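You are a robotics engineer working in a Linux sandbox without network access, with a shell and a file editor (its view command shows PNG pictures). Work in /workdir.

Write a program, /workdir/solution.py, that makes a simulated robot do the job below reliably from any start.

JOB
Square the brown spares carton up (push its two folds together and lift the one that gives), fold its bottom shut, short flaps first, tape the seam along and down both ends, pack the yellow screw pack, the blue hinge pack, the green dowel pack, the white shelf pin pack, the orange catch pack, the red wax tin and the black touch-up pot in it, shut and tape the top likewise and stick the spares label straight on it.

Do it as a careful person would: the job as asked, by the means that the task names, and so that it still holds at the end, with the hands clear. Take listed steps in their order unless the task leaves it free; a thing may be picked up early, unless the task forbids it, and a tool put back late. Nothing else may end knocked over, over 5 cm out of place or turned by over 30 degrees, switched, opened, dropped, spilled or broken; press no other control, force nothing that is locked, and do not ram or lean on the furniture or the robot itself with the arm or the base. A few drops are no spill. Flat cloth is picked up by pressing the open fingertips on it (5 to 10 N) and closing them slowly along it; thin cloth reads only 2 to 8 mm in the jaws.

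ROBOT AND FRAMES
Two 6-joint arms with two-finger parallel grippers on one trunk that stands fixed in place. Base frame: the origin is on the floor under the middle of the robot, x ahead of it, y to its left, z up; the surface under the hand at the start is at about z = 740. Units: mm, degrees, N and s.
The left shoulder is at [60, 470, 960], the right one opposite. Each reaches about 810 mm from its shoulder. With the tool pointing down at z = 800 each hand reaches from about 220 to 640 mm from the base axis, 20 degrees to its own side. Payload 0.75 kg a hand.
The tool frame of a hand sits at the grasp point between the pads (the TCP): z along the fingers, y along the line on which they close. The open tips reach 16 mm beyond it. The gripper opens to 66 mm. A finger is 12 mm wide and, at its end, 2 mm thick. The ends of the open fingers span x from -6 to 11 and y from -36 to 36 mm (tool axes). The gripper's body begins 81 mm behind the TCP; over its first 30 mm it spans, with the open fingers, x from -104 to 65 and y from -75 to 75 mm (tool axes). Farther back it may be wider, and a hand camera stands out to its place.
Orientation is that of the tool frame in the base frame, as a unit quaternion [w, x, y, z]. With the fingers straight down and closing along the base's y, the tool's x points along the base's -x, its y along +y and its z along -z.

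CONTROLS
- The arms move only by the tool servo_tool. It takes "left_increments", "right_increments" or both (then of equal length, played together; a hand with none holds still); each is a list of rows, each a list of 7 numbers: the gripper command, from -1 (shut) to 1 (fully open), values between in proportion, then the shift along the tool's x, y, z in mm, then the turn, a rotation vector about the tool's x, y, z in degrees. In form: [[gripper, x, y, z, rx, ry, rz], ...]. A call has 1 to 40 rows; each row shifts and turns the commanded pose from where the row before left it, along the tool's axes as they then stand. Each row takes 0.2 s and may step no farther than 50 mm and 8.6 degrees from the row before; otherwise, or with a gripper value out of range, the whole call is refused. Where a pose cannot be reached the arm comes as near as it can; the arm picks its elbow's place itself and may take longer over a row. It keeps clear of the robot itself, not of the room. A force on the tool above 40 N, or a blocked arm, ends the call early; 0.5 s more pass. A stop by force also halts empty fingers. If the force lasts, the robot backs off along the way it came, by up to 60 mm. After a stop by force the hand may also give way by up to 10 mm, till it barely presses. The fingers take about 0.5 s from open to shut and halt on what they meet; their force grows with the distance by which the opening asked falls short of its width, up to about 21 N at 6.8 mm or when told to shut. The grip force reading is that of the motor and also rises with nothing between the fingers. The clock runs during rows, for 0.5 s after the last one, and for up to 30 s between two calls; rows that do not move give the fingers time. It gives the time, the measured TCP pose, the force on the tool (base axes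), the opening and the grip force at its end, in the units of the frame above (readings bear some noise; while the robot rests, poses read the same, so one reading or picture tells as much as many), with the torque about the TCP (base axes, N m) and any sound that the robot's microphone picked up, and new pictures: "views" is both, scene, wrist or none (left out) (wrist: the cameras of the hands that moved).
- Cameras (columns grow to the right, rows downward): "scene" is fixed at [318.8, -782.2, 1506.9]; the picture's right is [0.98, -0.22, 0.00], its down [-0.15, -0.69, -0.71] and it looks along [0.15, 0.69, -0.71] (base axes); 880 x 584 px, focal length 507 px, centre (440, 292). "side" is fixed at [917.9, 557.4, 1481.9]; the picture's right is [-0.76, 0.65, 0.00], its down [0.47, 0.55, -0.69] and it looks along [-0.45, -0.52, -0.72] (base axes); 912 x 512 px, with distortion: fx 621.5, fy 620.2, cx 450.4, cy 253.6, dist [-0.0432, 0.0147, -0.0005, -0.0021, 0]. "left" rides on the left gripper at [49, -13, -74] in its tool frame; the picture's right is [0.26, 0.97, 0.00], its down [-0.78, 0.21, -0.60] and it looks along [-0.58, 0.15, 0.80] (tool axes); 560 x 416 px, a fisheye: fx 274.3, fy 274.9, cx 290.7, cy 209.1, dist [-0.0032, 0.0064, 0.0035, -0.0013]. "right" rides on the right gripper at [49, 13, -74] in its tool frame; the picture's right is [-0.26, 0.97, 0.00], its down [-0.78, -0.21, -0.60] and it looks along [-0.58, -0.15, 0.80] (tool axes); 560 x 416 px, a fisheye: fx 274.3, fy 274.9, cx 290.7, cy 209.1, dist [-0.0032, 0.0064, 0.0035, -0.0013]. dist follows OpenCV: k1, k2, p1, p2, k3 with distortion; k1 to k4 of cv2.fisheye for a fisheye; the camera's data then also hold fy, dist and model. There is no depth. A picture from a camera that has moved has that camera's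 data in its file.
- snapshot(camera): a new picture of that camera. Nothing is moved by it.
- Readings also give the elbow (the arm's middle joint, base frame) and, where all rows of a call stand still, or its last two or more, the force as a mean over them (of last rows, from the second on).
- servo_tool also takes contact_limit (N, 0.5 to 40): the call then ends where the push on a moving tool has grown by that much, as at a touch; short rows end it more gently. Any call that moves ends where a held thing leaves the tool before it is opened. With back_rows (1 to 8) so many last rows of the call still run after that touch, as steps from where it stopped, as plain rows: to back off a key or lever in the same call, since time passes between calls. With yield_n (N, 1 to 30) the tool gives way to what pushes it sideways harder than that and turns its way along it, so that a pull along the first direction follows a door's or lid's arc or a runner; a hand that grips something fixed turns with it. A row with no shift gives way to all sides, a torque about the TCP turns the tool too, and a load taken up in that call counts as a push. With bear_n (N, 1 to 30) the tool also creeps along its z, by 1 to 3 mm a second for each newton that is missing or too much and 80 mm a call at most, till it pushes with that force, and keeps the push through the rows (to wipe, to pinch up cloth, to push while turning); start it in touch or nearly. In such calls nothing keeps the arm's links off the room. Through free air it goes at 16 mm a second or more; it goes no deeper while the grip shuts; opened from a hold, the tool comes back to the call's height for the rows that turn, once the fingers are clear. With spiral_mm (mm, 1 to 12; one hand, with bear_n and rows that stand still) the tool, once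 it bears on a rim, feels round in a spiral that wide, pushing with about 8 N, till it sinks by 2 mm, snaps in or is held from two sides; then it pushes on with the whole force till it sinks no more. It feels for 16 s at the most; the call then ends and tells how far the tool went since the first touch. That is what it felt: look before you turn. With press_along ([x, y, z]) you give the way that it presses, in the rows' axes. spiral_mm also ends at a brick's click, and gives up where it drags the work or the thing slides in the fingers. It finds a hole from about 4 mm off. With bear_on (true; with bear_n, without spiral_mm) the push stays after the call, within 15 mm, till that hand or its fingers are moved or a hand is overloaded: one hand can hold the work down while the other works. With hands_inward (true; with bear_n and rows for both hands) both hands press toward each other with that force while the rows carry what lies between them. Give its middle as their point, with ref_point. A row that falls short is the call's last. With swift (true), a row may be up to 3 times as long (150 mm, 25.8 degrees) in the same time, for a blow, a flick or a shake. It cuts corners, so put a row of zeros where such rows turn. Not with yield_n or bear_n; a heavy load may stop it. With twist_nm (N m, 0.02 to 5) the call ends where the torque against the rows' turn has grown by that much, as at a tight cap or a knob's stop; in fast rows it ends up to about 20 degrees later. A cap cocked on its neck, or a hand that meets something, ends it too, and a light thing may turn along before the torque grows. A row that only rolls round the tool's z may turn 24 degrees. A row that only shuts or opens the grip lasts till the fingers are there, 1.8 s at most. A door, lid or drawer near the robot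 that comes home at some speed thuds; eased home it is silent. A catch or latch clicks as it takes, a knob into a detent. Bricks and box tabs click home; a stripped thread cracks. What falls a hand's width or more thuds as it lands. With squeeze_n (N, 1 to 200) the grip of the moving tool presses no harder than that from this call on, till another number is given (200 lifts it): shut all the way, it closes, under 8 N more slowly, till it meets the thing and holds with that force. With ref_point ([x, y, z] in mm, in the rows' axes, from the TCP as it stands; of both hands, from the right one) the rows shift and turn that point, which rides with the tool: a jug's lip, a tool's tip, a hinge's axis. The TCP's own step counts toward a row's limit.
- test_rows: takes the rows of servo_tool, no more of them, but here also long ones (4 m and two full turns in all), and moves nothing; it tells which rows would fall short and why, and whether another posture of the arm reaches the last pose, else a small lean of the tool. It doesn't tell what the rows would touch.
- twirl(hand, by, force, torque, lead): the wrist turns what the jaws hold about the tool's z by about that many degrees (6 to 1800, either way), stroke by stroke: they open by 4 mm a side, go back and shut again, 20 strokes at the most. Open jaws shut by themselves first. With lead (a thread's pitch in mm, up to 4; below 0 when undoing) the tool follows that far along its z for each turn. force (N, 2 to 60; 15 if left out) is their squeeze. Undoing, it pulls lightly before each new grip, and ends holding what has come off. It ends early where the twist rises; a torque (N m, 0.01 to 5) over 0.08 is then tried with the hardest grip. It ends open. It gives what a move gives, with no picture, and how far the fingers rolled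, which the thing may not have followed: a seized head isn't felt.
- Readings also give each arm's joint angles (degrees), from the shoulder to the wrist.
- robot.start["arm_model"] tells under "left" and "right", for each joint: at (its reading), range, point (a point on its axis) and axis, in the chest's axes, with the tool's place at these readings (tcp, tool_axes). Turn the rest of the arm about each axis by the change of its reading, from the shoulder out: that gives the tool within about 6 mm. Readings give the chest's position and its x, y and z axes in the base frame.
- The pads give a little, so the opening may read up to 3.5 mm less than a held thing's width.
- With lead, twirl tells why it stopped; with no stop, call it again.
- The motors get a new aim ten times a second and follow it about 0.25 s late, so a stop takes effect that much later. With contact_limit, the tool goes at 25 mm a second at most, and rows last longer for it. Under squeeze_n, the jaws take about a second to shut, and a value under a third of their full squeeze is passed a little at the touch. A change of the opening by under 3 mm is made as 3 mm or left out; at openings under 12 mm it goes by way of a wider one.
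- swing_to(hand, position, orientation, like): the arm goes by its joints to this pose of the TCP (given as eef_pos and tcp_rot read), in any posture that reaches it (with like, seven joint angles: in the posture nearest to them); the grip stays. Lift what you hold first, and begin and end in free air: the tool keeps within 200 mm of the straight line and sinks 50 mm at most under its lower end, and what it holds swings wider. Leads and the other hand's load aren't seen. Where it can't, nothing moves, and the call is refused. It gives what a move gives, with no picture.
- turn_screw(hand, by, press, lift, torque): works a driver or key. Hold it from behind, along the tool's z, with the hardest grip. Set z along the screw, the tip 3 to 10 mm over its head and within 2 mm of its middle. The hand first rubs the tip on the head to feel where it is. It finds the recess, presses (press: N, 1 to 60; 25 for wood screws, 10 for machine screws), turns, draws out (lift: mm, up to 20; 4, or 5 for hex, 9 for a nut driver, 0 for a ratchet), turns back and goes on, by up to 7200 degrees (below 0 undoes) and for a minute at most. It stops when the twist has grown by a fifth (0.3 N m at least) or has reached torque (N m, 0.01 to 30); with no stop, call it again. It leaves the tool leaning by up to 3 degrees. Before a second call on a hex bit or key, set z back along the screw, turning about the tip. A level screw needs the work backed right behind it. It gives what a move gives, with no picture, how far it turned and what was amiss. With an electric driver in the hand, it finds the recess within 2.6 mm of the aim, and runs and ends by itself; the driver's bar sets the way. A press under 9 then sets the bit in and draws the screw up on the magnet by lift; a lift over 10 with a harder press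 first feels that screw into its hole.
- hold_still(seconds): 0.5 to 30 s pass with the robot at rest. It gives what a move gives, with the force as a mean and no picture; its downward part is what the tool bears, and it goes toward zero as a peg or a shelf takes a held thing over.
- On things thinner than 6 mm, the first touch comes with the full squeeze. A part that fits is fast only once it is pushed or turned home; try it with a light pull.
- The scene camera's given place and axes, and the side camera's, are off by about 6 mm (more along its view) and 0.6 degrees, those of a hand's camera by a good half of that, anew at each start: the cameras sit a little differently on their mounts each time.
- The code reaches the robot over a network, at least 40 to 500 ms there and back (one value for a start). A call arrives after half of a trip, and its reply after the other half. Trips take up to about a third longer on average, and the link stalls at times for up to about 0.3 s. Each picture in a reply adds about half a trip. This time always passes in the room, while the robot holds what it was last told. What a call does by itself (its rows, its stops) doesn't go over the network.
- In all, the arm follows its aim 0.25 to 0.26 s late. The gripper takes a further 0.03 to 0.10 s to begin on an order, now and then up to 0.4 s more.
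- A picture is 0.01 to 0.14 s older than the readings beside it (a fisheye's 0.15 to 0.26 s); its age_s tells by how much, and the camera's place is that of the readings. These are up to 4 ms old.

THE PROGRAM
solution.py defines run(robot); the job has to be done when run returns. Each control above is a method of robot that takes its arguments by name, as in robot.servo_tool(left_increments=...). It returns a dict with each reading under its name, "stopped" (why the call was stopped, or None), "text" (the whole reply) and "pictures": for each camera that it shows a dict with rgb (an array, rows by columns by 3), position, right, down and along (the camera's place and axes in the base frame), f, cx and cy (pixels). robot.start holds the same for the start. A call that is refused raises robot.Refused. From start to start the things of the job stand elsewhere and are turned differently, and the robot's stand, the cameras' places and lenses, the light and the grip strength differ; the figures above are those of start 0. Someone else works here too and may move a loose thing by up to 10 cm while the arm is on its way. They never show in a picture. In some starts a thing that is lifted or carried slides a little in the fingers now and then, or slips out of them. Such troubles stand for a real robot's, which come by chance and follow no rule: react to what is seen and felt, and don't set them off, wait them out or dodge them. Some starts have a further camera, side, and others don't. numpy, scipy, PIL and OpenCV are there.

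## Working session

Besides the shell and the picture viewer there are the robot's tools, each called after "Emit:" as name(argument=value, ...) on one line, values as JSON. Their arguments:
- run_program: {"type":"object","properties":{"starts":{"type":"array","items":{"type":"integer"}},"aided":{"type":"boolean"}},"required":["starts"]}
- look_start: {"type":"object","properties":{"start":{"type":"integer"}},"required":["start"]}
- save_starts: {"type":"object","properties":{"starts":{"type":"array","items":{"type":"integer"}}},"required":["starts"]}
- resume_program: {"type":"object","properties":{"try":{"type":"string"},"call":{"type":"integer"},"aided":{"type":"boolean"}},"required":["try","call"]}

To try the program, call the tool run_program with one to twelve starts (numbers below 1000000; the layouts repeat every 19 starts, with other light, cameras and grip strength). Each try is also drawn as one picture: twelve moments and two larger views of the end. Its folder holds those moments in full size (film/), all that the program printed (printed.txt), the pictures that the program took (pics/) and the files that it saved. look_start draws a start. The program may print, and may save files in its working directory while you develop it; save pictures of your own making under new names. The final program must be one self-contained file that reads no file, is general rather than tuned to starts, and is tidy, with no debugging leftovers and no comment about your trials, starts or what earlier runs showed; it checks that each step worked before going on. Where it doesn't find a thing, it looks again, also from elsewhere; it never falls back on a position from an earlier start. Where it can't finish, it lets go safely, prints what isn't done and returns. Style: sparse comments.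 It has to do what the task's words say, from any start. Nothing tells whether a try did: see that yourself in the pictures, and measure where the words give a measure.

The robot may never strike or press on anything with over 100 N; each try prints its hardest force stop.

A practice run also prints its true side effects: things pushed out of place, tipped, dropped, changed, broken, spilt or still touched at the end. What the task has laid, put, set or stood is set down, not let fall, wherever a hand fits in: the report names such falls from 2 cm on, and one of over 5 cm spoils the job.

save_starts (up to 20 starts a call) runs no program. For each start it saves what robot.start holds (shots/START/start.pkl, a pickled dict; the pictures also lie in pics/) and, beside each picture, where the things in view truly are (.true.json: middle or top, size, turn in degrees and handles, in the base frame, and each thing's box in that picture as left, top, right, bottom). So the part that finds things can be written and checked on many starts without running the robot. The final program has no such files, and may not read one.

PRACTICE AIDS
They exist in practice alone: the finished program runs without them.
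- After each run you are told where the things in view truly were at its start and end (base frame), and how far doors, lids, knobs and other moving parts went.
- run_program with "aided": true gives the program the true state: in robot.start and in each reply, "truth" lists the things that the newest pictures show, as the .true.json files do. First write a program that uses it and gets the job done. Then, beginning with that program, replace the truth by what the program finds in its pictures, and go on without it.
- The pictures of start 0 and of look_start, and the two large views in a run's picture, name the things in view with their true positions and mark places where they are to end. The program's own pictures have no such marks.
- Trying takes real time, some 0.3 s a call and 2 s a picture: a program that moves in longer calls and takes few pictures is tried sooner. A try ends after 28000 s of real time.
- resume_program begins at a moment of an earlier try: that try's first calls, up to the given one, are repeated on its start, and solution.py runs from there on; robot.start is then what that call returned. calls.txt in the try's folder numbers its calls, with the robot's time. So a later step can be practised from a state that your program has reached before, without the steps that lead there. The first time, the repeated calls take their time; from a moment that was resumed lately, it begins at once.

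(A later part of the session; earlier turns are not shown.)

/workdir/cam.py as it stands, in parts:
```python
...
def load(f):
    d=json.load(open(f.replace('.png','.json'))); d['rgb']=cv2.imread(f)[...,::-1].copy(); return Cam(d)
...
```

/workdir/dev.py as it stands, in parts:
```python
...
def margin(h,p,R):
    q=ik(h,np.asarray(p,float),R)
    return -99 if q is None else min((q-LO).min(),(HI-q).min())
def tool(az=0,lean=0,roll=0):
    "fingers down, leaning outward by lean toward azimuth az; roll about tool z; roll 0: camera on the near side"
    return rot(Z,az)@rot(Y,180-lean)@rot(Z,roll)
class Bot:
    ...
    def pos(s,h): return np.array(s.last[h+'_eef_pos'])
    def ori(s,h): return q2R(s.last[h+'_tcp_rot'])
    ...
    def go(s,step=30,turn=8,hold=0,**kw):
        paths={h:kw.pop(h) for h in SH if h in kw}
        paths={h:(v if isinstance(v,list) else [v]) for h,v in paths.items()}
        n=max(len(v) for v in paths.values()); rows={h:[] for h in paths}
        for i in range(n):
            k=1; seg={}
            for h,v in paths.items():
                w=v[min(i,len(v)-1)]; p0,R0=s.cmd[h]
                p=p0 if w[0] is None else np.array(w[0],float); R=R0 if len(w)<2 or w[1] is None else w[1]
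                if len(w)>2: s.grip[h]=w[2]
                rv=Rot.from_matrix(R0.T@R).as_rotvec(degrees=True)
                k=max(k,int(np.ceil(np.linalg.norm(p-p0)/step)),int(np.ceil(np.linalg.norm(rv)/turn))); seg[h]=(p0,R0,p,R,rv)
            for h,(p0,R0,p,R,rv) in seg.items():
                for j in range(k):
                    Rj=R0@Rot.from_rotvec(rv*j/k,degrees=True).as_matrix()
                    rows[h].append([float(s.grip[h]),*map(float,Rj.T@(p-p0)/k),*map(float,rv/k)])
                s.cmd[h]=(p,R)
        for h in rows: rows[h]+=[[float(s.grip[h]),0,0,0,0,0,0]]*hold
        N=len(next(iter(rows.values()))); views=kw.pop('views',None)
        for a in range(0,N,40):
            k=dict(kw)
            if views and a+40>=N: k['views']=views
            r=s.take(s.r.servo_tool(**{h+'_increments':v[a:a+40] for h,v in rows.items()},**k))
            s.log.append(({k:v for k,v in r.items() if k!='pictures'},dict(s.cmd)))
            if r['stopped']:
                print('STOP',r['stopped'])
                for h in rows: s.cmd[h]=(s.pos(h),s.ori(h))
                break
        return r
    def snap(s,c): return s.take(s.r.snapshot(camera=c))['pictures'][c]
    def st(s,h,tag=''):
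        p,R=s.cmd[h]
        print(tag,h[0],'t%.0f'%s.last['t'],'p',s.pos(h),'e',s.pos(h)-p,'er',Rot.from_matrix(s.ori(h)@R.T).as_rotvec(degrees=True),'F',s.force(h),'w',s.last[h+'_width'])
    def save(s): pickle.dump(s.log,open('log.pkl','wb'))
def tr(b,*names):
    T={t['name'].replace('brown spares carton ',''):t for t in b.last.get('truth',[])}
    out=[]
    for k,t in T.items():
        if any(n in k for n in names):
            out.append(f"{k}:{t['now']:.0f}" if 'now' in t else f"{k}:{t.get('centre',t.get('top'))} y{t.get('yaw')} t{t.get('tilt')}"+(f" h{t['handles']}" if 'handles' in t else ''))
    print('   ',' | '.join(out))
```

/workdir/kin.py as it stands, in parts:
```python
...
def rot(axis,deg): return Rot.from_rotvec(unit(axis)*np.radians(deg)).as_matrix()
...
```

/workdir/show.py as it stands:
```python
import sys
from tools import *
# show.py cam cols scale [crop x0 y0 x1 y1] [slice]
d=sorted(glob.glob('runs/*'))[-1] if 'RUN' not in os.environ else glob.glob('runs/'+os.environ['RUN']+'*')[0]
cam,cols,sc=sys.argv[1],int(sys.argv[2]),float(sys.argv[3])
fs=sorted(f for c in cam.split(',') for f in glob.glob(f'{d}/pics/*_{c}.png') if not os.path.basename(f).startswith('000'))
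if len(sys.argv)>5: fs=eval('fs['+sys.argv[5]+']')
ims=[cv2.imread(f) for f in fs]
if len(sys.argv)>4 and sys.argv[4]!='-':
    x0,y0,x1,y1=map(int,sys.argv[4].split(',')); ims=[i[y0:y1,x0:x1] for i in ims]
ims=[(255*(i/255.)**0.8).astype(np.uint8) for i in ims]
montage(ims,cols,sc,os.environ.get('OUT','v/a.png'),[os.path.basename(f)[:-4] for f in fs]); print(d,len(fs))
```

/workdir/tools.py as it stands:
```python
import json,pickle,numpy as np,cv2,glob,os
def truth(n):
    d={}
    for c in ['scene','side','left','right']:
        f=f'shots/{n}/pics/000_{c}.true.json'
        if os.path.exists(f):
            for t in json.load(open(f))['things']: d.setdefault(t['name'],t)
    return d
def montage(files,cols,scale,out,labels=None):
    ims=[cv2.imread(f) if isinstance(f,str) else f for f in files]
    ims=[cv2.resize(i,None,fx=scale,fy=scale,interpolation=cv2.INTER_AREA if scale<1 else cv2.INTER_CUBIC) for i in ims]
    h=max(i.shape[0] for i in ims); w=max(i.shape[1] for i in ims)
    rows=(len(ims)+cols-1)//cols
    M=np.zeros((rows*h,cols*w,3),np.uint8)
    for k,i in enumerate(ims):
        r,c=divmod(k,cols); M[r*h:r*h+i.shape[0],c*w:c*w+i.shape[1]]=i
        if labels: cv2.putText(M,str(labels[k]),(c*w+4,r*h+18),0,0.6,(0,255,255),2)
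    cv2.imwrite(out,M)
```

Emit:
run_program(starts=[0], aided=true)

```text
start 0: the program ran to its end; ended at 23 s after 9 calls; force stops 0; side effects: sp gun is still touched; picture: runs/006_start0/film.png
truly, at the start (base frame, mm): brown spares carton middle [405.0, 20.0, 742.0], turned -95.0 degrees; yellow screw pack middle [386.0, 237.0, 766.0], turned -67.0 degrees; brown spares carton inside top [361.0, 23.0, 828.0], turned -95.0 degrees; blue hinge pack middle [354.0, 331.0, 762.0], turned -74.0 degrees; green dowel pack middle [462.0, 262.0, 769.0], turned -76.0 degrees; white shelf pin pack middle [430.0, 357.0, 764.0], turned -65.0 degrees; orange catch pack middle [538.0, 287.0, 763.0], turned -69.0 degrees; red wax tin middle [511.0, 384.0, 761.0], turned -71.0 degrees; black touch-up pot middle [612.0, 317.0, 769.0], turned -71.0 degrees; spares label middle [436.0, -502.0, 824.0], turned -90.0 degrees; brown spares carton back bottom flap middle [297.0, -141.0, 752.0], turned to 0.0 degrees (shut 90.0, open 0.0); brown spares carton back wall middle [390.0, -150.0, 752.0], turned to 178.0 degrees (shut 90.0, open 0.0); brown spares carton front bottom flap middle [312.0, 28.0, 742.0], turned to 0.0 degrees (shut 90.0, open 0.0); brown spares carton right bottom flap middle [297.0, -177.0, 745.0], turned to -0.0 degrees (shut 90.0, open 0.0); brown spares carton left bottom flap middle [319.0, 62.0, 749.0], turned to 0.0 degrees (shut 90.0, open 0.0); brown spares carton right wall middle [387.0, -185.0, 745.0], turned to 2.0 degrees (shut 90.0, open 0.0)
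truly, at the end (base frame, mm): brown spares carton middle [405.0, 20.0, 742.0], turned -95.0 degrees; yellow screw pack middle [386.0, 237.0, 766.0], turned -67.0 degrees; brown spares carton inside top [361.0, 23.0, 828.0], turned -95.0 degrees; blue hinge pack middle [354.0, 331.0, 762.0], turned -74.0 degrees; green dowel pack middle [462.0, 262.0, 769.0], turned -76.0 degrees; white shelf pin pack middle [430.0, 357.0, 764.0], turned -65.0 degrees; orange catch pack middle [538.0, 287.0, 763.0], turned -69.0 degrees; red wax tin middle [511.0, 384.0, 761.0], turned -71.0 degrees; black touch-up pot middle [612.0, 317.0, 769.0], turned -71.0 degrees; spares label middle [436.0, -502.0, 824.0], turned -90.0 degrees; red carton tape gun middle [422.0, -362.0, 897.0], turned 6.0 degrees; tape gun board middle [440.0, -432.0, 744.0], turned -90.0 degrees; label feeder middle [462.0, -502.0, 786.0], turned -90.0 degrees; brown spares carton right wall middle [387.0, -185.0, 745.0], turned to 2.0 degrees (shut 90.0, open 0.0); brown spares carton right top flap middle [477.0, -193.0, 745.0], turned to -0.0 degrees (shut 90.0, open 0.0); brown spares carton right bottom flap middle [297.0, -177.0, 745.0], turned to -0.0 degrees (shut 90.0, open 0.0)
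truly, parts that move: brown spares carton back bottom flap turns from 90 (shut) to 0 (open) degrees: 0 at the start, 0 to 0 on the way, 0 at the end; brown spares carton back wall turns from 90 (shut) to 0 (open) degrees: 178 at the start, 178 to 178 on the way, 178 at the end; brown spares carton front bottom flap turns from 90 (shut) to 0 (open) degrees: 0 at the start, 0 to 0 on the way, 0 at the end; brown spares carton right bottom flap turns from 90 (shut) to 0 (open) degrees: -0 at the start, -0 to -0 on the way, -0 at the end; brown spares carton left bottom flap turns from 90 (shut) to 0 (open) degrees: 0 at the start, 0 to 0 on the way, 0 at the end; brown spares carton right wall turns from 90 (shut) to 0 (open) degrees: 2 at the start, 2 to 2 on the way, 2 at the end; brown spares carton right top flap turns from 90 (shut) to 0 (open) degrees: -0 at the start, -0 to -0 on the way, -0 at the end
 r t3 p [ 380.  -381.1  894.7] e [ 0.   1.9 -5.3] er [ 0.8  0.5 -0.3] F [ 8.6  2.8 -1.3] w 53.0
 r t6 p [ 381.4 -380.5  822.5] e [1.4 2.5 2.5] er [ 1.  -0.7 -0.3] F [1.9 0.9 3.3] w 53.0
 r t8 p [ 381.4 -380.2  777.6] e [1.4 2.8 3.6] er [ 1.  -0.6 -0.5] F [ 2.1 -0.3  3.5] w 53.0
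    red carton tape gun:[438.0, -363.0, 778.0] y2.0 t0 h[[345.0, -384.0, 778.0]] | tape gun board:[440.0, -432.0, 744.0] y-90.0 t0
 r t11 p [ 380.8 -380.4  777.3] e [0.8 2.6 3.3] er [ 1.  -0.3 -0.6] F [-1.1 -1.2  3. ] w 23.7
    red carton tape gun:[437.0, -360.0, 778.0] y1.0 t0 h[[344.0, -378.0, 778.0]] | tape gun board:[440.0, -432.0, 744.0] y-90.0 t0
20.9
 r t13 p [ 376.3 -380.9  785.7] e [-3.7  2.1 -4.3] er [ 0.9  0.8 -0.6] F [ 5.3  0.9 -8. ] w 22.9
    red carton tape gun:[433.0, -358.0, 783.0] y3.0 t3 h[[340.0, -380.0, 788.0]] | tape gun board:[440.0, -432.0, 744.0] y-90.0 t0
 r t16 p [ 371.5 -382.3  811.3] e [-8.5  0.7 -8.7] er [ 0.7  1.6 -0.4] F [ 0.1 -0.4 -9.1] w 22.4
    red carton tape gun:[427.0, -356.0, 799.0] y7.0 t12 h[[338.0, -384.0, 818.0]] | tape gun board:[440.0, -432.0, 744.0] y-90.0 t0
 r t19 p [ 371.2 -382.3  859.9] e [ -8.8   0.7 -10.1] er [ 0.7  2.  -0.1] F [ -0.5   0.7 -10.2] w 21.8
    red carton tape gun:[425.0, -357.0, 834.0] y7.0 t24 h[[343.0, -385.0, 873.0]] | tape gun board:[440.0, -432.0, 744.0] y-90.0 t0
 r t22 p [ 372.7 -382.7  938.4] e [ -7.3   0.3 -11.6] er [0.7 2.1 0.2] F [ -0.9   0.6 -10. ] w 21.8
    red carton tape gun:[422.0, -362.0, 896.0] y6.0 t40 h[[353.0, -386.0, 957.0]] | tape gun board:[440.0, -432.0, 744.0] y-90.0 t0
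```

```bash
cd /workdir; python3 show.py scene 4 1.1 300,240,640,540 1:; OUT=v/b.png python3 show.py right 4 0.65 - 0:
```

```text
runs/006_start0 7
runs/006_start0 7
```

View /workdir/v/a.png

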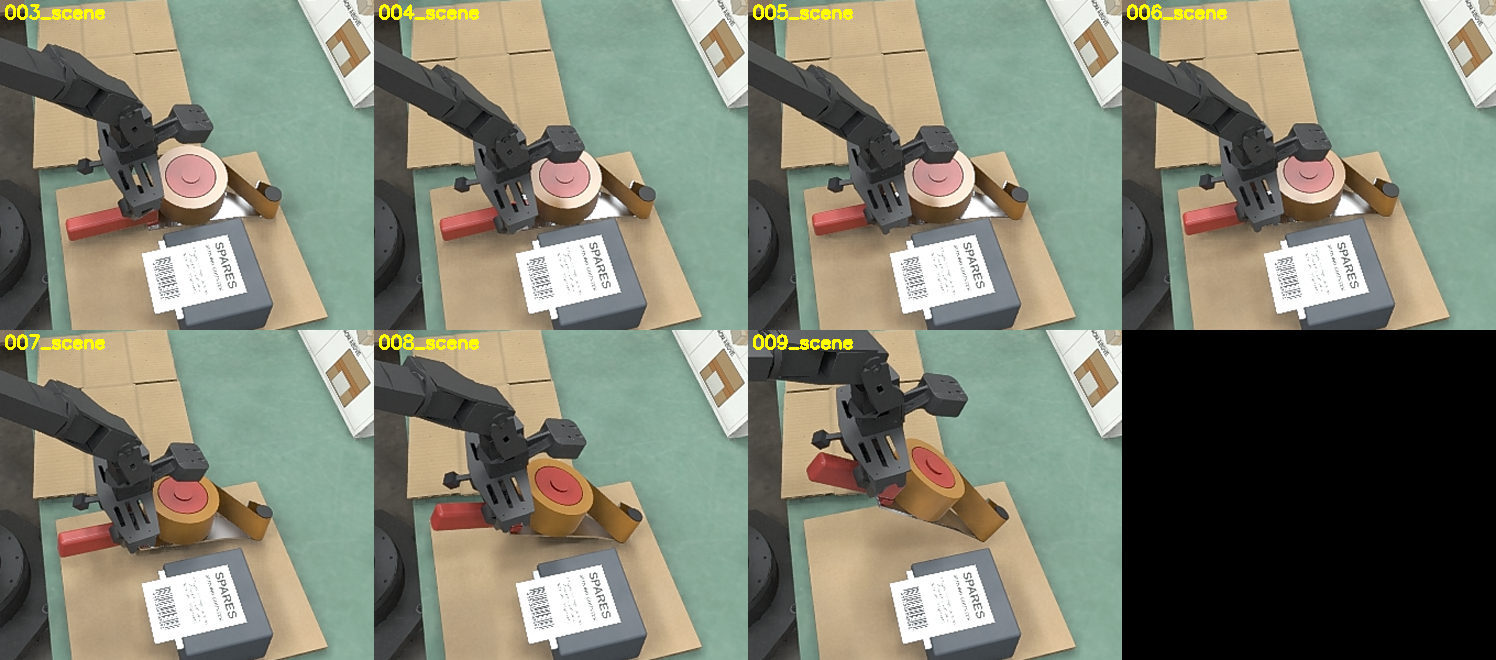

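```bash
cd /workdir; cat > solution.py <<'E'
import sys; sys.path.insert(0,'/workdir')
from dev import *
def run(robot):
    b=Bot(robot); h='right'
    R=tool(2,10)
    b.go(right=[([330,-386,900],R,0.6),([330,-386,820],)],hold=2)
    b.go(right=([338,-386,776],R,0.6),step=10,hold=2,views='both'); b.st(h); tr(b,'tape gun')
    b.go(right=(None,None,-1),hold=5); b.st(h); tr(b,'carton tape')
    N=np.array([586,-378,752.]); G=np.array([338,-386,778.])-N
    def at(a,lean,up=0):
        return (N+rot(rot(Z,2)@Y,a)@G+[6,0,8+up],tool(2,lean))
    for a,l,u in [(15,25,0),(30,35,0),(45,45,0),(60,30,0),(70,20,15),(90,0,60)]:
        print(margin(h,*at(a,l,u)))
        b.go(right=at(a,l,u),step=10,turn=3,hold=2,views='both'); b.st(h); tr(b,'carton tape')
    b.snap('side')
    b.save()
E
```

```text
(no output)
```

Emit:
run_program(starts=[0], aided=true)

```text
start 0: the program ran to its end; ended at 28 s after 10 calls; force stops 0; side effects: sp gun is still touched; sp gun does not stay where it was left; picture: runs/007_start0/film.png
truly, at the start (base frame, mm): brown spares carton middle [405.0, 20.0, 742.0], turned -95.0 degrees; yellow screw pack middle [386.0, 237.0, 766.0], turned -67.0 degrees; brown spares carton inside top [361.0, 23.0, 828.0], turned -95.0 degrees; blue hinge pack middle [354.0, 331.0, 762.0], turned -74.0 degrees; green dowel pack middle [462.0, 262.0, 769.0], turned -76.0 degrees; white shelf pin pack middle [430.0, 357.0, 764.0], turned -65.0 degrees; orange catch pack middle [538.0, 287.0, 763.0], turned -69.0 degrees; red wax tin middle [511.0, 384.0, 761.0], turned -71.0 degrees; black touch-up pot middle [612.0, 317.0, 769.0], turned -71.0 degrees; spares label middle [436.0, -502.0, 824.0], turned -90.0 degrees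; brown spares carton back bottom flap middle [297.0, -141.0, 752.0], turned to 0.0 degrees (shut 90.0, open 0.0); brown spares carton back wall middle [390.0, -150.0, 752.0], turned to 178.0 degrees (shut 90.0, open 0.0); brown spares carton front bottom flap middle [312.0, 28.0, 742.0], turned to 0.0 degrees (shut 90.0, open 0.0); brown spares carton right bottom flap middle [297.0, -177.0, 745.0], turned to -0.0 degrees (shut 90.0, open 0.0); brown spares carton left bottom flap middle [319.0, 62.0, 749.0], turned to 0.0 degrees (shut 90.0, open 0.0); brown spares carton right wall middle [387.0, -185.0, 745.0], turned to 2.0 degrees (shut 90.0, open 0.0)
truly, at the end (base frame, mm): brown spares carton middle [405.0, 20.0, 742.0], turned -95.0 degrees; yellow screw pack middle [386.0, 237.0, 766.0], turned -67.0 degrees; brown spares carton inside top [361.0, 23.0, 828.0], turned -95.0 degrees; blue hinge pack middle [354.0, 331.0, 762.0], turned -74.0 degrees; green dowel pack middle [462.0, 262.0, 769.0], turned -76.0 degrees; white shelf pin pack middle [430.0, 357.0, 764.0], turned -65.0 degrees; orange catch pack middle [538.0, 287.0, 763.0], turned -69.0 degrees; red wax tin middle [511.0, 384.0, 761.0], turned -71.0 degrees; black touch-up pot middle [612.0, 317.0, 769.0], turned -71.0 degrees; spares label middle [436.0, -502.0, 824.0], turned -90.0 degrees; red carton tape gun middle [609.0, -361.0, 937.0], turned -54.0 degrees; spares board middle [484.0, 322.0, 744.0], turned -71.0 degrees; label feeder middle [462.0, -502.0, 786.0], turned -90.0 degrees; tape gun board middle [440.0, -432.0, 744.0], turned -90.0 degrees; brown spares carton right top flap middle [477.0, -193.0, 745.0], turned to -0.0 degrees (shut 90.0, open 0.0); brown spares carton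 left wall middle [408.0, 55.0, 749.0], turned to 2.0 degrees (shut 90.0, open 0.0)
truly, parts that move: brown spares carton back bottom flap turns from 90 (shut) to 0 (open) degrees: 0 at the start, 0 to 0 on the way, 0 at the end; brown spares carton back wall turns from 90 (shut) to 0 (open) degrees: 178 at the start, 178 to 178 on the way, 178 at the end; brown spares carton front bottom flap turns from 90 (shut) to 0 (open) degrees: 0 at the start, 0 to 0 on the way, 0 at the end; brown spares carton right bottom flap turns from 90 (shut) to 0 (open) degrees: -0 at the start, -0 to -0 on the way, -0 at the end; brown spares carton left bottom flap turns from 90 (shut) to 0 (open) degrees: 0 at the start, 0 to 0 on the way, 0 at the end; brown spares carton right wall turns from 90 (shut) to 0 (open) degrees: 2 at the start, 2 to 2 on the way, 2 at the end; brown spares carton right top flap turns from 90 (shut) to 0 (open) degrees: -0 at the start, -0 to -0 on the way, -0 at the end; brown spares carton back top flap turns from 90 (shut) to 0 (open) degrees: 0 at the start, 0 to 0 on the way, 0 at the end
 r t6 p [ 335.6 -380.8  776.4] e [-2.4  5.2  0.4] er [1.  0.3 0.5] F [-4.2 -1.6  3.6] w 53.0
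    tape gun board:[440.0, -432.0, 744.0] y-90.0 t0 | red carton tape gun:[438.0, -363.0, 778.0] y2.0 t0 h[[345.0, -384.0, 778.0]]
 r t9 p [ 336.  -381.5  776.5] e [-2.   4.5  0.5] er [0.9 0.  0. ] F [-3.  -1.2  3.6] w 24.3
    red carton tape gun:[438.0, -359.0, 778.0] y-1.0 t0 h[[344.0, -375.0, 778.0]]
33.496356601044766
 r t12 p [ 357.4 -384.5  844.5] e [-1.8  1.  -4.8] er [ 0.5  0.9 -0.6] F [ 8.8  0.5 -5.9] w 21.9
    red carton tape gun:[456.0, -341.0, 817.0] y9.0 t17 h[[370.0, -372.0, 844.0]]
36.669421772496264
 r t15 p [ 383.3 -384.6  896.7] e [-6.9 -0.2 -9.9] er [0.3 1.8 0. ] F [ 0.7  0.4 -8.1] w 21.8
    red carton tape gun:[477.0, -345.0, 846.0] y7.0 t31 h[[399.0, -372.0, 895.0]]
42.30689166138234
 r t18 p [ 425.3 -383.6  939.9] e [ -9.7  -0.8 -13.9] er [0.1 2.2 0.3] F [ 0.8  0.3 -6.1] w 21.8
    red carton tape gun:[507.0, -346.0, 869.0] y5.0 t45 h[[443.0, -368.0, 935.0]]
68.4608065894531
 r t21 p [ 483.4 -379.6  982.1] e [-7.1  1.3 -5.8] er [0.8 0.7 0.2] F [-9.3 -1.  -4.4] w 21.8
    red carton tape gun:[544.0, -355.0, 888.0] y0.0 t62 h[[501.0, -372.0, 972.0]]
59.07683142877695
 r t24 p [ 523.3 -378.6 1007.6] e [-8.3  0.8 -9.5] er [ 0.8  1.5 -0.2] F [-11.9  -1.6  -8.1] w 21.8
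    red carton tape gun:[564.0, -361.0, 902.0] y-7.0 t74 h[[539.0, -375.0, 993.0]]
-99
 r t27 p [ 595.9 -376.8 1047.9] e [-22.1  -0.4 -20.2] er [ 1.1 -3.3 -0.1] F [-9.8 -0.8 -7.3] w 21.8
    red carton tape gun:[613.0, -360.0, 944.0] y-38.0 t87 h[[609.0, -373.0, 1038.0]]
```

```bash
cd /workdir; python3 show.py scene 4 1.0 300,140,680,540 0:; OUT=v/b.png python3 show.py right,side 3 0.8 - -3:
```

```text
runs/007_start0 7
runs/007_start0 3
```

View /workdir/v/a.png

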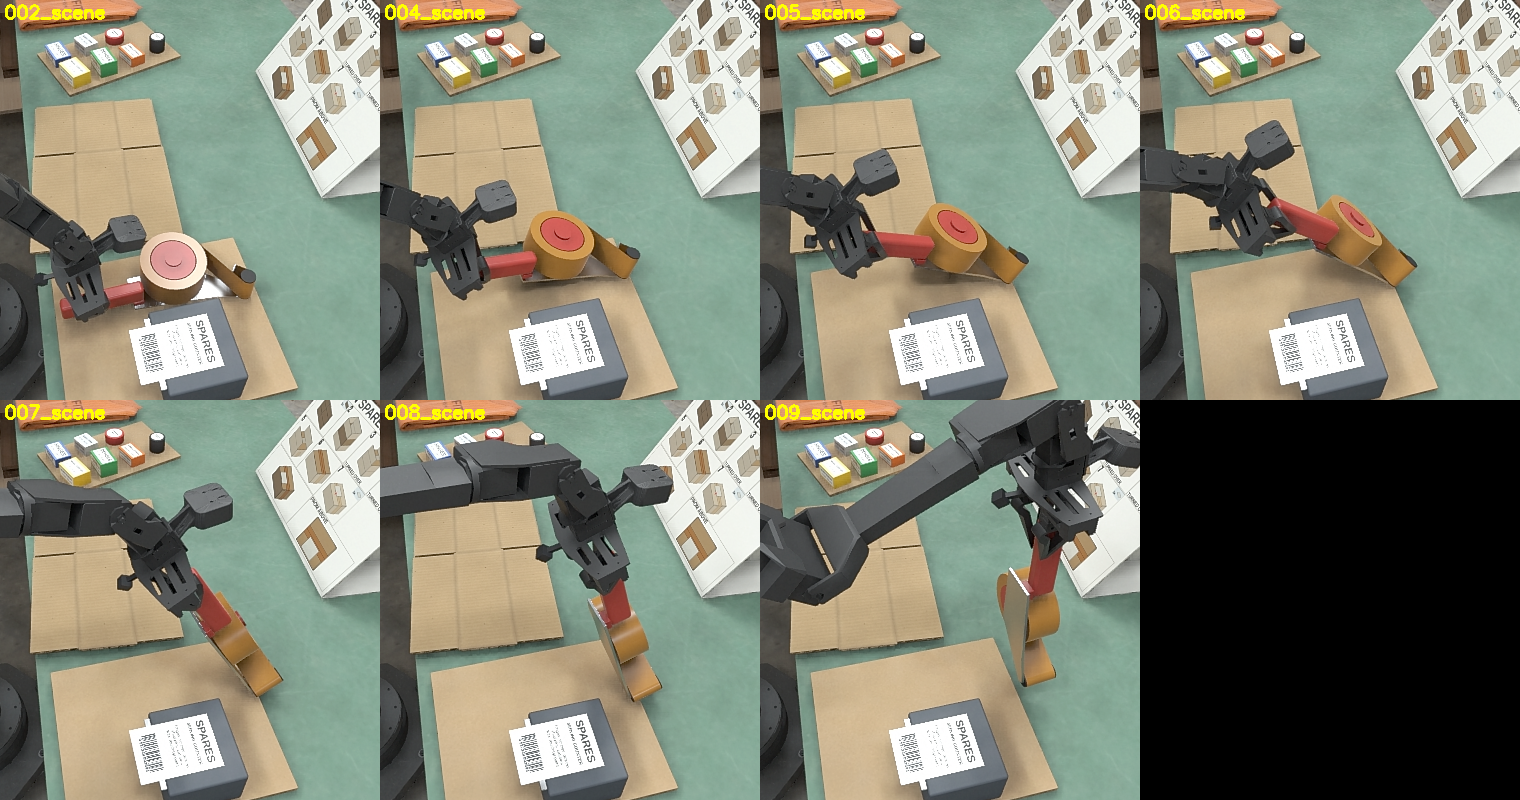

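View /workdir/v/b.png

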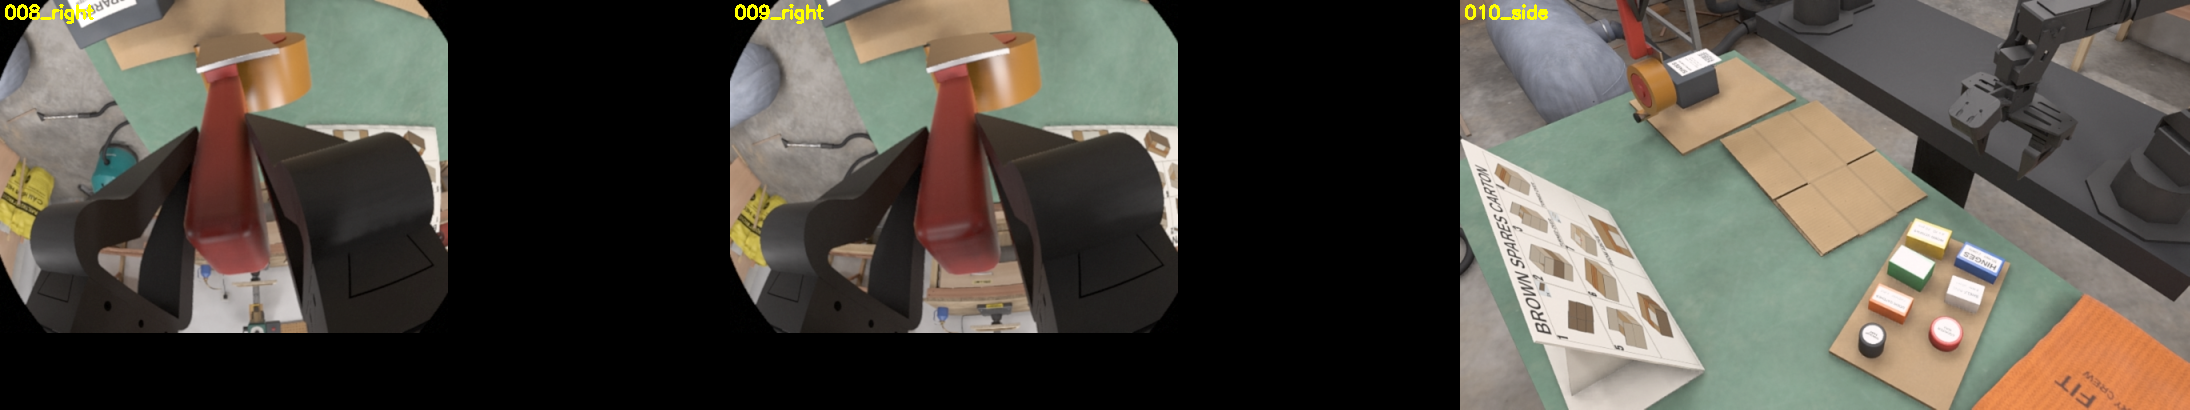

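```bash
cd /workdir; cat >> dev.py <<'E'
def resume(robot,run):
    import glob
    b=Bot(robot); L=pickle.load(open(glob.glob(f'/workdir/runs/{run}*/log.pkl')[0],'rb'))
    i=min(range(len(L)),key=lambda i:abs(L[i][0]['t']-robot.start['t'])); b.cmd=dict(L[i][1]); b.log=L[:i+1]
    if len(L[i])>2: b.grip=dict(L[i][2])
    return b
E
sed -i "s/dict(s.cmd)))/dict(s.cmd),dict(s.grip)))/" dev.py
cat > solution.py <<'E'
import sys; sys.path.insert(0,'/workdir')
from dev import *
def run(robot):
    b=resume(robot,'007'); h='right'; b.grip[h]=-1
    RO=np.array([0,-29,240.])
    def P(p,lean): 
        R=rot(X,lean)@tool(0,0); return (np.array(p)-R@RO,R)
    b.go(right=[([480,-378,1060],tool(0,0)),P([400,-80,810],20)],left=([400,60,900],tool(-60,50)),step=20,turn=4,hold=2,views='both'); b.st(h); tr(b,'carton tape')
    b.go(right=P([400,-80,745],20),step=5,contact_limit=6,views='both'); b.st(h); tr(b,'carton tape')
    z=(b.pos(h)+b.ori(h)@RO)[2]-3; print(z)
    for y in (-80,-110,-140,-170,-200):
        b.go(right=P([400,y,z],20),step=5,hold=2,views='both'); b.st(h); tr(b,'carton tape','back wall'); print(b.last['right_ft_torque'],b.truth['back wall']['centre'])
    b.snap('left')
    b.go(right=P([400,-200,z+40],20),step=5,hold=2,views='both'); b.st(h); tr(b,'carton tape','back wall'); b.snap('left')
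    print([k for k in b.truth])
    b.save()
E
```

```text
(no output)
```

Emit:
resume_program(try="runs/007_start0", call=8, aided=true)

```text
start 0: the program crashed; ended at 37 s after 3 calls; force stops 0; side effects: sp gun is still touched; picture: runs/008_start0/film.png
truly, at the start (base frame, mm): brown spares carton middle [405.0, 20.0, 742.0], turned -95.0 degrees; yellow screw pack middle [386.0, 237.0, 766.0], turned -67.0 degrees; brown spares carton inside top [361.0, 23.0, 828.0], turned -95.0 degrees; blue hinge pack middle [354.0, 331.0, 762.0], turned -74.0 degrees; green dowel pack middle [462.0, 262.0, 769.0], turned -76.0 degrees; white shelf pin pack middle [430.0, 357.0, 764.0], turned -65.0 degrees; orange catch pack middle [538.0, 287.0, 763.0], turned -69.0 degrees; red wax tin middle [511.0, 384.0, 761.0], turned -71.0 degrees; black touch-up pot middle [612.0, 317.0, 769.0], turned -71.0 degrees; spares label middle [436.0, -502.0, 824.0], turned -90.0 degrees; brown spares carton back bottom flap middle [297.0, -141.0, 752.0], turned to 0.0 degrees (shut 90.0, open 0.0); brown spares carton back wall middle [390.0, -150.0, 752.0], turned to 178.0 degrees (shut 90.0, open 0.0); brown spares carton front bottom flap middle [312.0, 28.0, 742.0], turned to 0.0 degrees (shut 90.0, open 0.0); brown spares carton right bottom flap middle [297.0, -177.0, 745.0], turned to -0.0 degrees (shut 90.0, open 0.0); brown spares carton left bottom flap middle [319.0, 62.0, 749.0], turned to 0.0 degrees (shut 90.0, open 0.0); brown spares carton right wall middle [387.0, -185.0, 745.0], turned to 2.0 degrees (shut 90.0, open 0.0)
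truly, at the end (base frame, mm): brown spares carton middle [405.0, 20.0, 742.0], turned -95.0 degrees; yellow screw pack middle [386.0, 237.0, 766.0], turned -67.0 degrees; brown spares carton inside top [361.0, 23.0, 828.0], turned -95.0 degrees; blue hinge pack middle [354.0, 331.0, 762.0], turned -74.0 degrees; green dowel pack middle [462.0, 262.0, 769.0], turned -76.0 degrees; white shelf pin pack middle [430.0, 357.0, 764.0], turned -65.0 degrees; orange catch pack middle [538.0, 287.0, 763.0], turned -69.0 degrees; red wax tin middle [511.0, 384.0, 761.0], turned -71.0 degrees; black touch-up pot middle [612.0, 317.0, 769.0], turned -71.0 degrees; spares label middle [436.0, -502.0, 824.0], turned -90.0 degrees; red carton tape gun middle [404.0, -81.0, 915.0], turned 95.0 degrees; brown spares carton left wall middle [408.0, 55.0, 749.0], turned to 2.0 degrees (shut 90.0, open 0.0); brown spares carton left bottom flap middle [319.0, 62.0, 749.0], turned to 0.0 degrees (shut 90.0, open 0.0); brown spares carton left top flap middle [498.0, 47.0, 749.0], turned to 0.0 degrees (shut 90.0, open 0.0); brown spares carton front bottom flap middle [312.0, 28.0, 742.0], turned to 0.0 degrees (shut 90.0, open 0.0); brown spares carton front top flap middle [498.0, 11.0, 742.0], turned to 0.0 degrees (shut 90.0, open 0.0)
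truly, parts that move: brown spares carton back bottom flap turns from 90 (shut) to 0 (open) degrees: 0 at the start, 0 to 0 on the way, 0 at the end; brown spares carton back wall turns from 90 (shut) to 0 (open) degrees: 178 at the start, 178 to 178 on the way, 178 at the end; brown spares carton front bottom flap turns from 90 (shut) to 0 (open) degrees: 0 at the start, 0 to 0 on the way, 0 at the end; brown spares carton right bottom flap turns from 90 (shut) to 0 (open) degrees: -0 at the start, -0 to -0 on the way, -0 at the end; brown spares carton left bottom flap turns from 90 (shut) to 0 (open) degrees: 0 at the start, 0 to 0 on the way, 0 at the end; brown spares carton right wall turns from 90 (shut) to 0 (open) degrees: 2 at the start, 2 to 2 on the way, 2 at the end; brown spares carton back top flap turns from 90 (shut) to 0 (open) degrees: 0 at the start, 0 to 0 on the way, 0 at the end; brown spares carton right top flap turns from 90 (shut) to 0 (open) degrees: -0 at the start, -0 to -0 on the way, -0 at the end
 r t32 p [ 396.3 -138.8 1040.2] e [-3.7 -4.  -5.2] er [-0.7  0.9  0.3] F [-9.9 -8.2 -8.3] w 21.8
    red carton tape gun:[401.0, -86.0, 932.0] y97.0 t91 h[[405.0, -129.0, 1017.0]]
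STOP stopped in row 7 (right hand): the force on the tool changed by as much as was asked; the commanded pose now lies on the row's line, as far along as the tool got
 r t35 p [ 398.9 -135.  1021.7] e [0. 0. 0.] er [0. 0. 0.] F [-2.5 -1.4 -1.9] w 21.8
    red carton tape gun:[404.0, -79.0, 916.0] y94.0 t90 h[[408.0, -125.0, 999.0]]
783.8628610016725
 r t37 p [ 398.7 -135.7 1022. ] e [-1.3 -0.9  2.7] er [ 0.2  0.4 -0.1] F [-7.9 -6.6 -2.9] w 21.8
    red carton tape gun:[404.0, -81.0, 915.0] y95.0 t90 h[[407.0, -125.0, 999.0]]
Traceback (most recent call last):
  File "solution.py", line 12, in run
    b.go(right=P([400,y,z],20),step=5,hold=2,views='both'); b.st(h); tr(b,'carton tape','back wall'); print(b.last['right_ft_torque'],b.truth['back wall']['centre'])
                                                                                                                                      ~~~~~~~^^^^^^^^^^^^^
KeyError: 'back wall'
```

```bash
cd /workdir; python3 show.py scene 4 1.3 280,180,560,440 0:
```

```text
runs/008_start0 4
```

View /workdir/v/a.png

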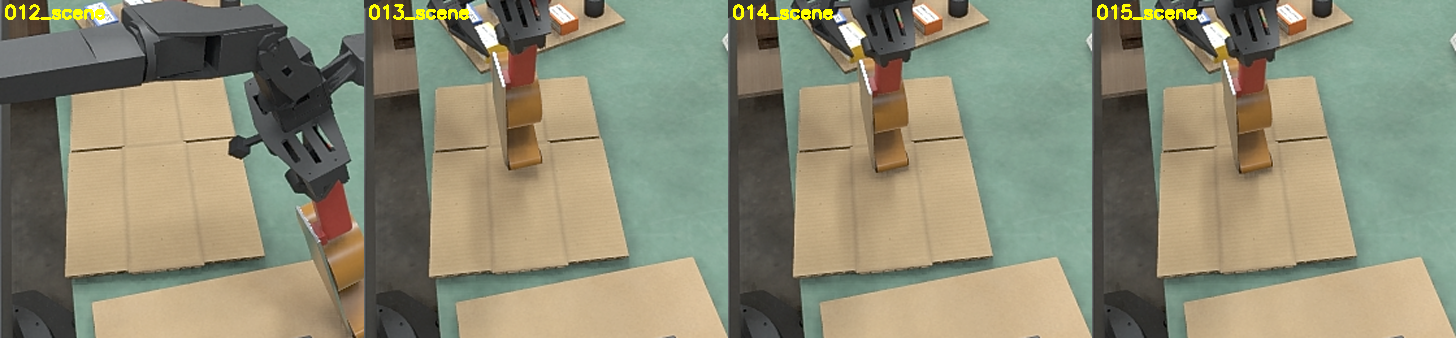

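```bash
cd /workdir; cat > solution.py <<'E'
import sys; sys.path.insert(0,'/workdir')
from dev import *
def run(robot):
    b=resume(robot,'007'); h='right'; b.grip[h]=-1
    RO=np.array([0,-29,240.])
    def P(p,lean): 
        R=rot(X,lean)@tool(0,0); return (np.array(p)-R@RO,R)
    b.go(right=[([480,-378,1060],tool(0,0)),P([400,-80,810],20)],left=([440,40,850],tool(-80,55)),step=20,turn=4,hold=2)
    def S():
        b.st(h); tr(b,'carton tape'); b.snap('left'); print('    T',np.round(np.array(b.last['right_ft_torque'])*100), b.truth['brown spares carton']['centre'])
    z=768
    for y in (-80,-110,-140,-170,-200):
        b.go(right=P([400,y,z],20),step=4,hold=2,views='scene'); S()
    for u in (25,60):
        b.go(right=P([400,-200,z+u],20),step=4,hold=2,views='scene'); S()
    b.go(right=P([400,-230,z+30],-30),step=4,turn=2,hold=2,views='scene'); S()
    print([k for k in b.truth])
    b.save()
E
```

```text
(no output)
```

Emit:
resume_program(try="runs/007_start0", call=8, aided=true)

```text
start 0: the program ran to its end; ended at 70 s after 18 calls; force stops 0; side effects: sp gun is still touched; picture: runs/009_start0/film.png
truly, at the start (base frame, mm): brown spares carton middle [405.0, 20.0, 742.0], turned -95.0 degrees; yellow screw pack middle [386.0, 237.0, 766.0], turned -67.0 degrees; brown spares carton inside top [361.0, 23.0, 828.0], turned -95.0 degrees; blue hinge pack middle [354.0, 331.0, 762.0], turned -74.0 degrees; green dowel pack middle [462.0, 262.0, 769.0], turned -76.0 degrees; white shelf pin pack middle [430.0, 357.0, 764.0], turned -65.0 degrees; orange catch pack middle [538.0, 287.0, 763.0], turned -69.0 degrees; red wax tin middle [511.0, 384.0, 761.0], turned -71.0 degrees; black touch-up pot middle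 [612.0, 317.0, 769.0], turned -71.0 degrees; spares label middle [436.0, -502.0, 824.0], turned -90.0 degrees; brown spares carton back bottom flap middle [297.0, -141.0, 752.0], turned to 0.0 degrees (shut 90.0, open 0.0); brown spares carton back wall middle [390.0, -150.0, 752.0], turned to 178.0 degrees (shut 90.0, open 0.0); brown spares carton front bottom flap middle [312.0, 28.0, 742.0], turned to 0.0 degrees (shut 90.0, open 0.0); brown spares carton right bottom flap middle [297.0, -177.0, 745.0], turned to -0.0 degrees (shut 90.0, open 0.0); brown spares carton left bottom flap middle [319.0, 62.0, 749.0], turned to 0.0 degrees (shut 90.0, open 0.0); brown spares carton right wall middle [387.0, -185.0, 745.0], turned to 2.0 degrees (shut 90.0, open 0.0)
truly, at the end (base frame, mm): brown spares carton middle [405.0, 20.0, 742.0], turned -95.0 degrees; yellow screw pack middle [386.0, 237.0, 766.0], turned -67.0 degrees; brown spares carton inside top [361.0, 24.0, 828.0], turned -95.0 degrees; blue hinge pack middle [354.0, 331.0, 762.0], turned -74.0 degrees; green dowel pack middle [462.0, 262.0, 769.0], turned -76.0 degrees; white shelf pin pack middle [430.0, 357.0, 764.0], turned -65.0 degrees; orange catch pack middle [538.0, 287.0, 763.0], turned -69.0 degrees; red wax tin middle [511.0, 384.0, 761.0], turned -71.0 degrees; black touch-up pot middle [612.0, 317.0, 769.0], turned -71.0 degrees; spares label middle [436.0, -502.0, 824.0], turned -90.0 degrees; brown spares carton left wall middle [408.0, 55.0, 749.0], turned to 2.0 degrees (shut 90.0, open 0.0); brown spares carton left top flap middle [498.0, 47.0, 749.0], turned to 0.0 degrees (shut 90.0, open 0.0); brown spares carton front top flap middle [498.0, 11.0, 742.0], turned to 0.0 degrees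 (shut 90.0, open 0.0); red carton tape gun middle [409.0, -131.0, 889.0], turned -88.0 degrees; brown spares carton left bottom flap middle [319.0, 62.0, 749.0], turned to 0.0 degrees (shut 90.0, open 0.0); brown spares carton front bottom flap middle [312.0, 28.0, 742.0], turned to 0.0 degrees (shut 90.0, open 0.0)
truly, parts that move: brown spares carton back bottom flap turns from 90 (shut) to 0 (open) degrees: 0 at the start, 0 to 0 on the way, 0 at the end; brown spares carton back wall turns from 90 (shut) to 0 (open) degrees: 178 at the start, 178 to 178 on the way, 178 at the end; brown spares carton front bottom flap turns from 90 (shut) to 0 (open) degrees: 0 at the start, 0 to 0 on the way, 0 at the end; brown spares carton right bottom flap turns from 90 (shut) to 0 (open) degrees: -0 at the start, -0 to -0 on the way, -0 at the end; brown spares carton left bottom flap turns from 90 (shut) to 0 (open) degrees: 0 at the start, 0 to 0 on the way, 0 at the end; brown spares carton right wall turns from 90 (shut) to 0 (open) degrees: 2 at the start, 2 to 2 on the way, 2 at the end; brown spares carton right top flap turns from 90 (shut) to 0 (open) degrees: -0 at the start, -0 to -0 on the way, -0 at the end; brown spares carton back top flap turns from 90 (shut) to 0 (open) degrees: 0 at the start, 0 to 0 on the way, 0 at the end
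 r t36 p [ 401.7 -134.3 1020.5] e [ 1.7  0.5 17.1] er [ 1.9 -1.  -0.8] F [ 5.5  3.4 13.2] w 21.8
    red carton tape gun:[409.0, -76.0, 916.0] y91.0 t89 h[[410.0, -123.0, 998.0]]
    T [-7. 24. -5.] [405.0, 20.0, 742.0]
 r t40 p [ 399.8 -158.  1013.7] e [-0.2  6.8 10.3] er [ 1.8 -0.7 -0.2] F [6.5 6.  7.9] w 22.7
    red carton tape gun:[407.0, -92.0, 915.0] y90.0 t88 h[[409.0, -147.0, 993.0]]
    T [ 56.  -8. -14.] [405.0, 20.0, 742.0]
 r t44 p [ 398.4 -186.6 1013. ] e [-1.6  8.2  9.6] er [ 1.9 -0.5 -0.3] F [6.4 6.3 7.5] w 22.9
    red carton tape gun:[405.0, -120.0, 915.0] y90.0 t87 h[[407.0, -176.0, 992.0]]
    T [ 63.  -6. -12.] [405.0, 19.0, 746.0]
 r t47 p [ 399.4 -217.7 1012.5] e [-0.6  7.1  9.1] er [ 1.9 -0.6 -0.3] F [6.6 5.4 8.2] w 22.9
    red carton tape gun:[406.0, -152.0, 914.0] y90.0 t88 h[[408.0, -208.0, 991.0]]
    T [ 56.  -7. -11.] [405.0, 19.0, 746.0]
 r t51 p [ 400.1 -247.9 1011.7] e [0.1 6.9 8.3] er [ 1.8 -0.6 -0.3] F [6.9 4.9 6.7] w 22.9
    red carton tape gun:[407.0, -184.0, 913.0] y90.0 t88 h[[409.0, -239.0, 990.0]]
    T [ 52. -11. -14.] [405.0, 19.0, 746.0]
 r t54 p [ 393.4 -254.7 1019.9] e [-6.6  0.1 -8.5] er [0.  1.5 0.7] F [-2.6 -0.4 -8.1] w 21.8
    red carton tape gun:[398.0, -203.0, 912.0] y96.0 t90 h[[402.0, -247.0, 996.0]]
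    T [-10. -10.   6.] [405.0, 19.0, 746.0]
 r t58 p [ 396.3 -256.2 1050.1] e [ -3.7  -1.4 -13.3] er [-0.1  1.9  0.6] F [-0.2  0.2 -9.8] w 21.8
    red carton tape gun:[401.0, -206.0, 941.0] y97.0 t90 h[[405.0, -249.0, 1026.0]]
    T [-9. -7. 10.] [405.0, 20.0, 742.0]
 r t69 p [ 399.9 -104.4  997.9] e [ -0.1 -19.5   6.6] er [ 6.   0.5 -0. ] F [ -8.9 -12.9  -7.3] w 21.8
    red carton tape gun:[409.0, -131.0, 889.0] y-88.0 t90 h[[409.0, -107.0, 981.0]]
    T [31. -1. -1.] [405.0, 20.0, 742.0]
['brown spares carton', 'yellow screw pack', 'inside', 'blue hinge pack', 'green dowel pack', 'white shelf pin pack', 'orange catch pack', 'red wax tin', 'black touch-up pot', 'spares label', 'red carton tape gun', 'label feeder', 'tape gun board', 'spares board', 'right top flap', 'back top flap', 'left wall', 'left top flap', 'front top flap', 'left bottom flap', 'front bottom flap']
```

```bash
cd /workdir; python3 show.py left 4 0.95 80,0,480,300 -8:
```

```text
runs/009_start0 8
```

View /workdir/v/a.png

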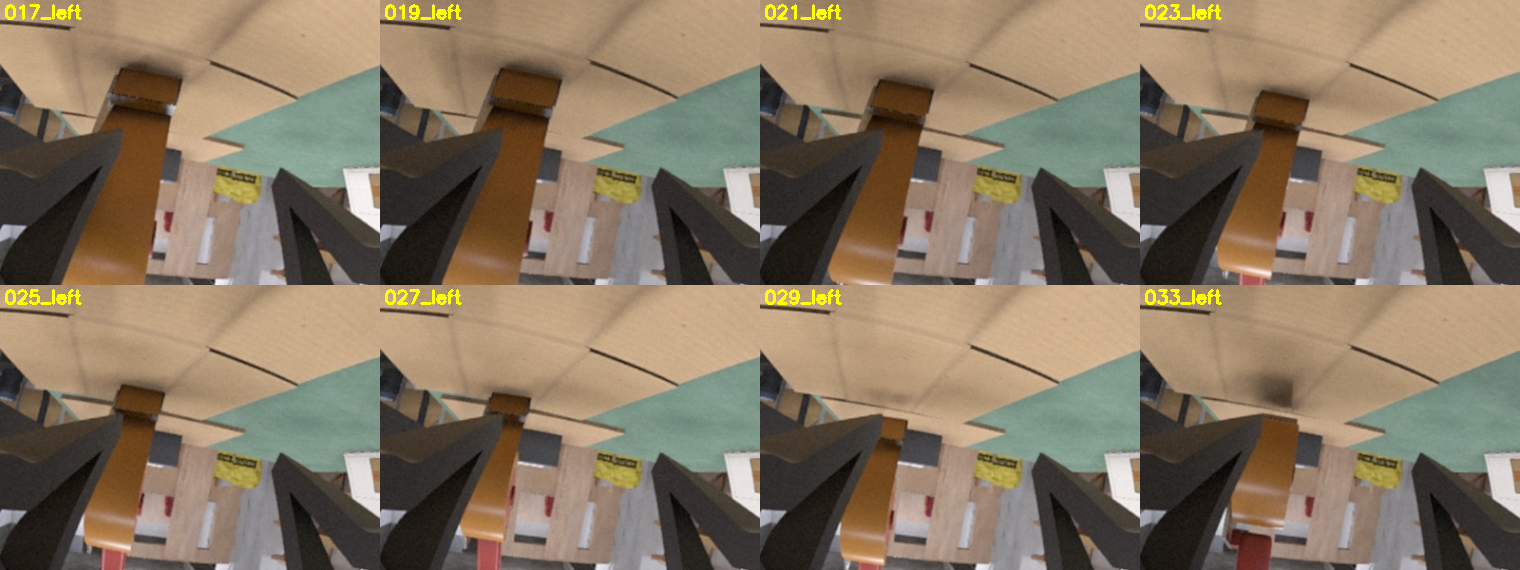

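```bash
cd /workdir; cat > solution.py <<'E'
import sys; sys.path.insert(0,'/workdir')
from dev import *
def run(robot):
    b=resume(robot,'007'); h='right'; b.grip[h]=-1
    RO=np.array([0,-29,252.])
    def P(p,lean): 
        R=rot(X,lean)@tool(0,0); return (np.array(p)-R@RO,R)
    b.go(right=[([480,-378,1060],tool(0,0)),P([380,-200,810],0),P([380,-200,810],-30)],left=([440,40,850],tool(-80,55)),step=20,turn=4,hold=2)
    def S():
        b.st(h); tr(b,'carton tape'); b.snap('left'); print('    T',np.round(np.array(b.last['right_ft_torque'])*100), b.truth['brown spares carton']['centre'])
    S()
    for y,z,l in ((-200,775,-30),(-200,760,-30),(-200,750,-30),(-205,752,-10),(-215,752,5),(-250,752,10),(-250,810,10)):
        b.go(right=P([380,y,z],l),step=4,turn=2,hold=2,views='scene'); S()
    b.save()
E
```

```text
(no output)
```

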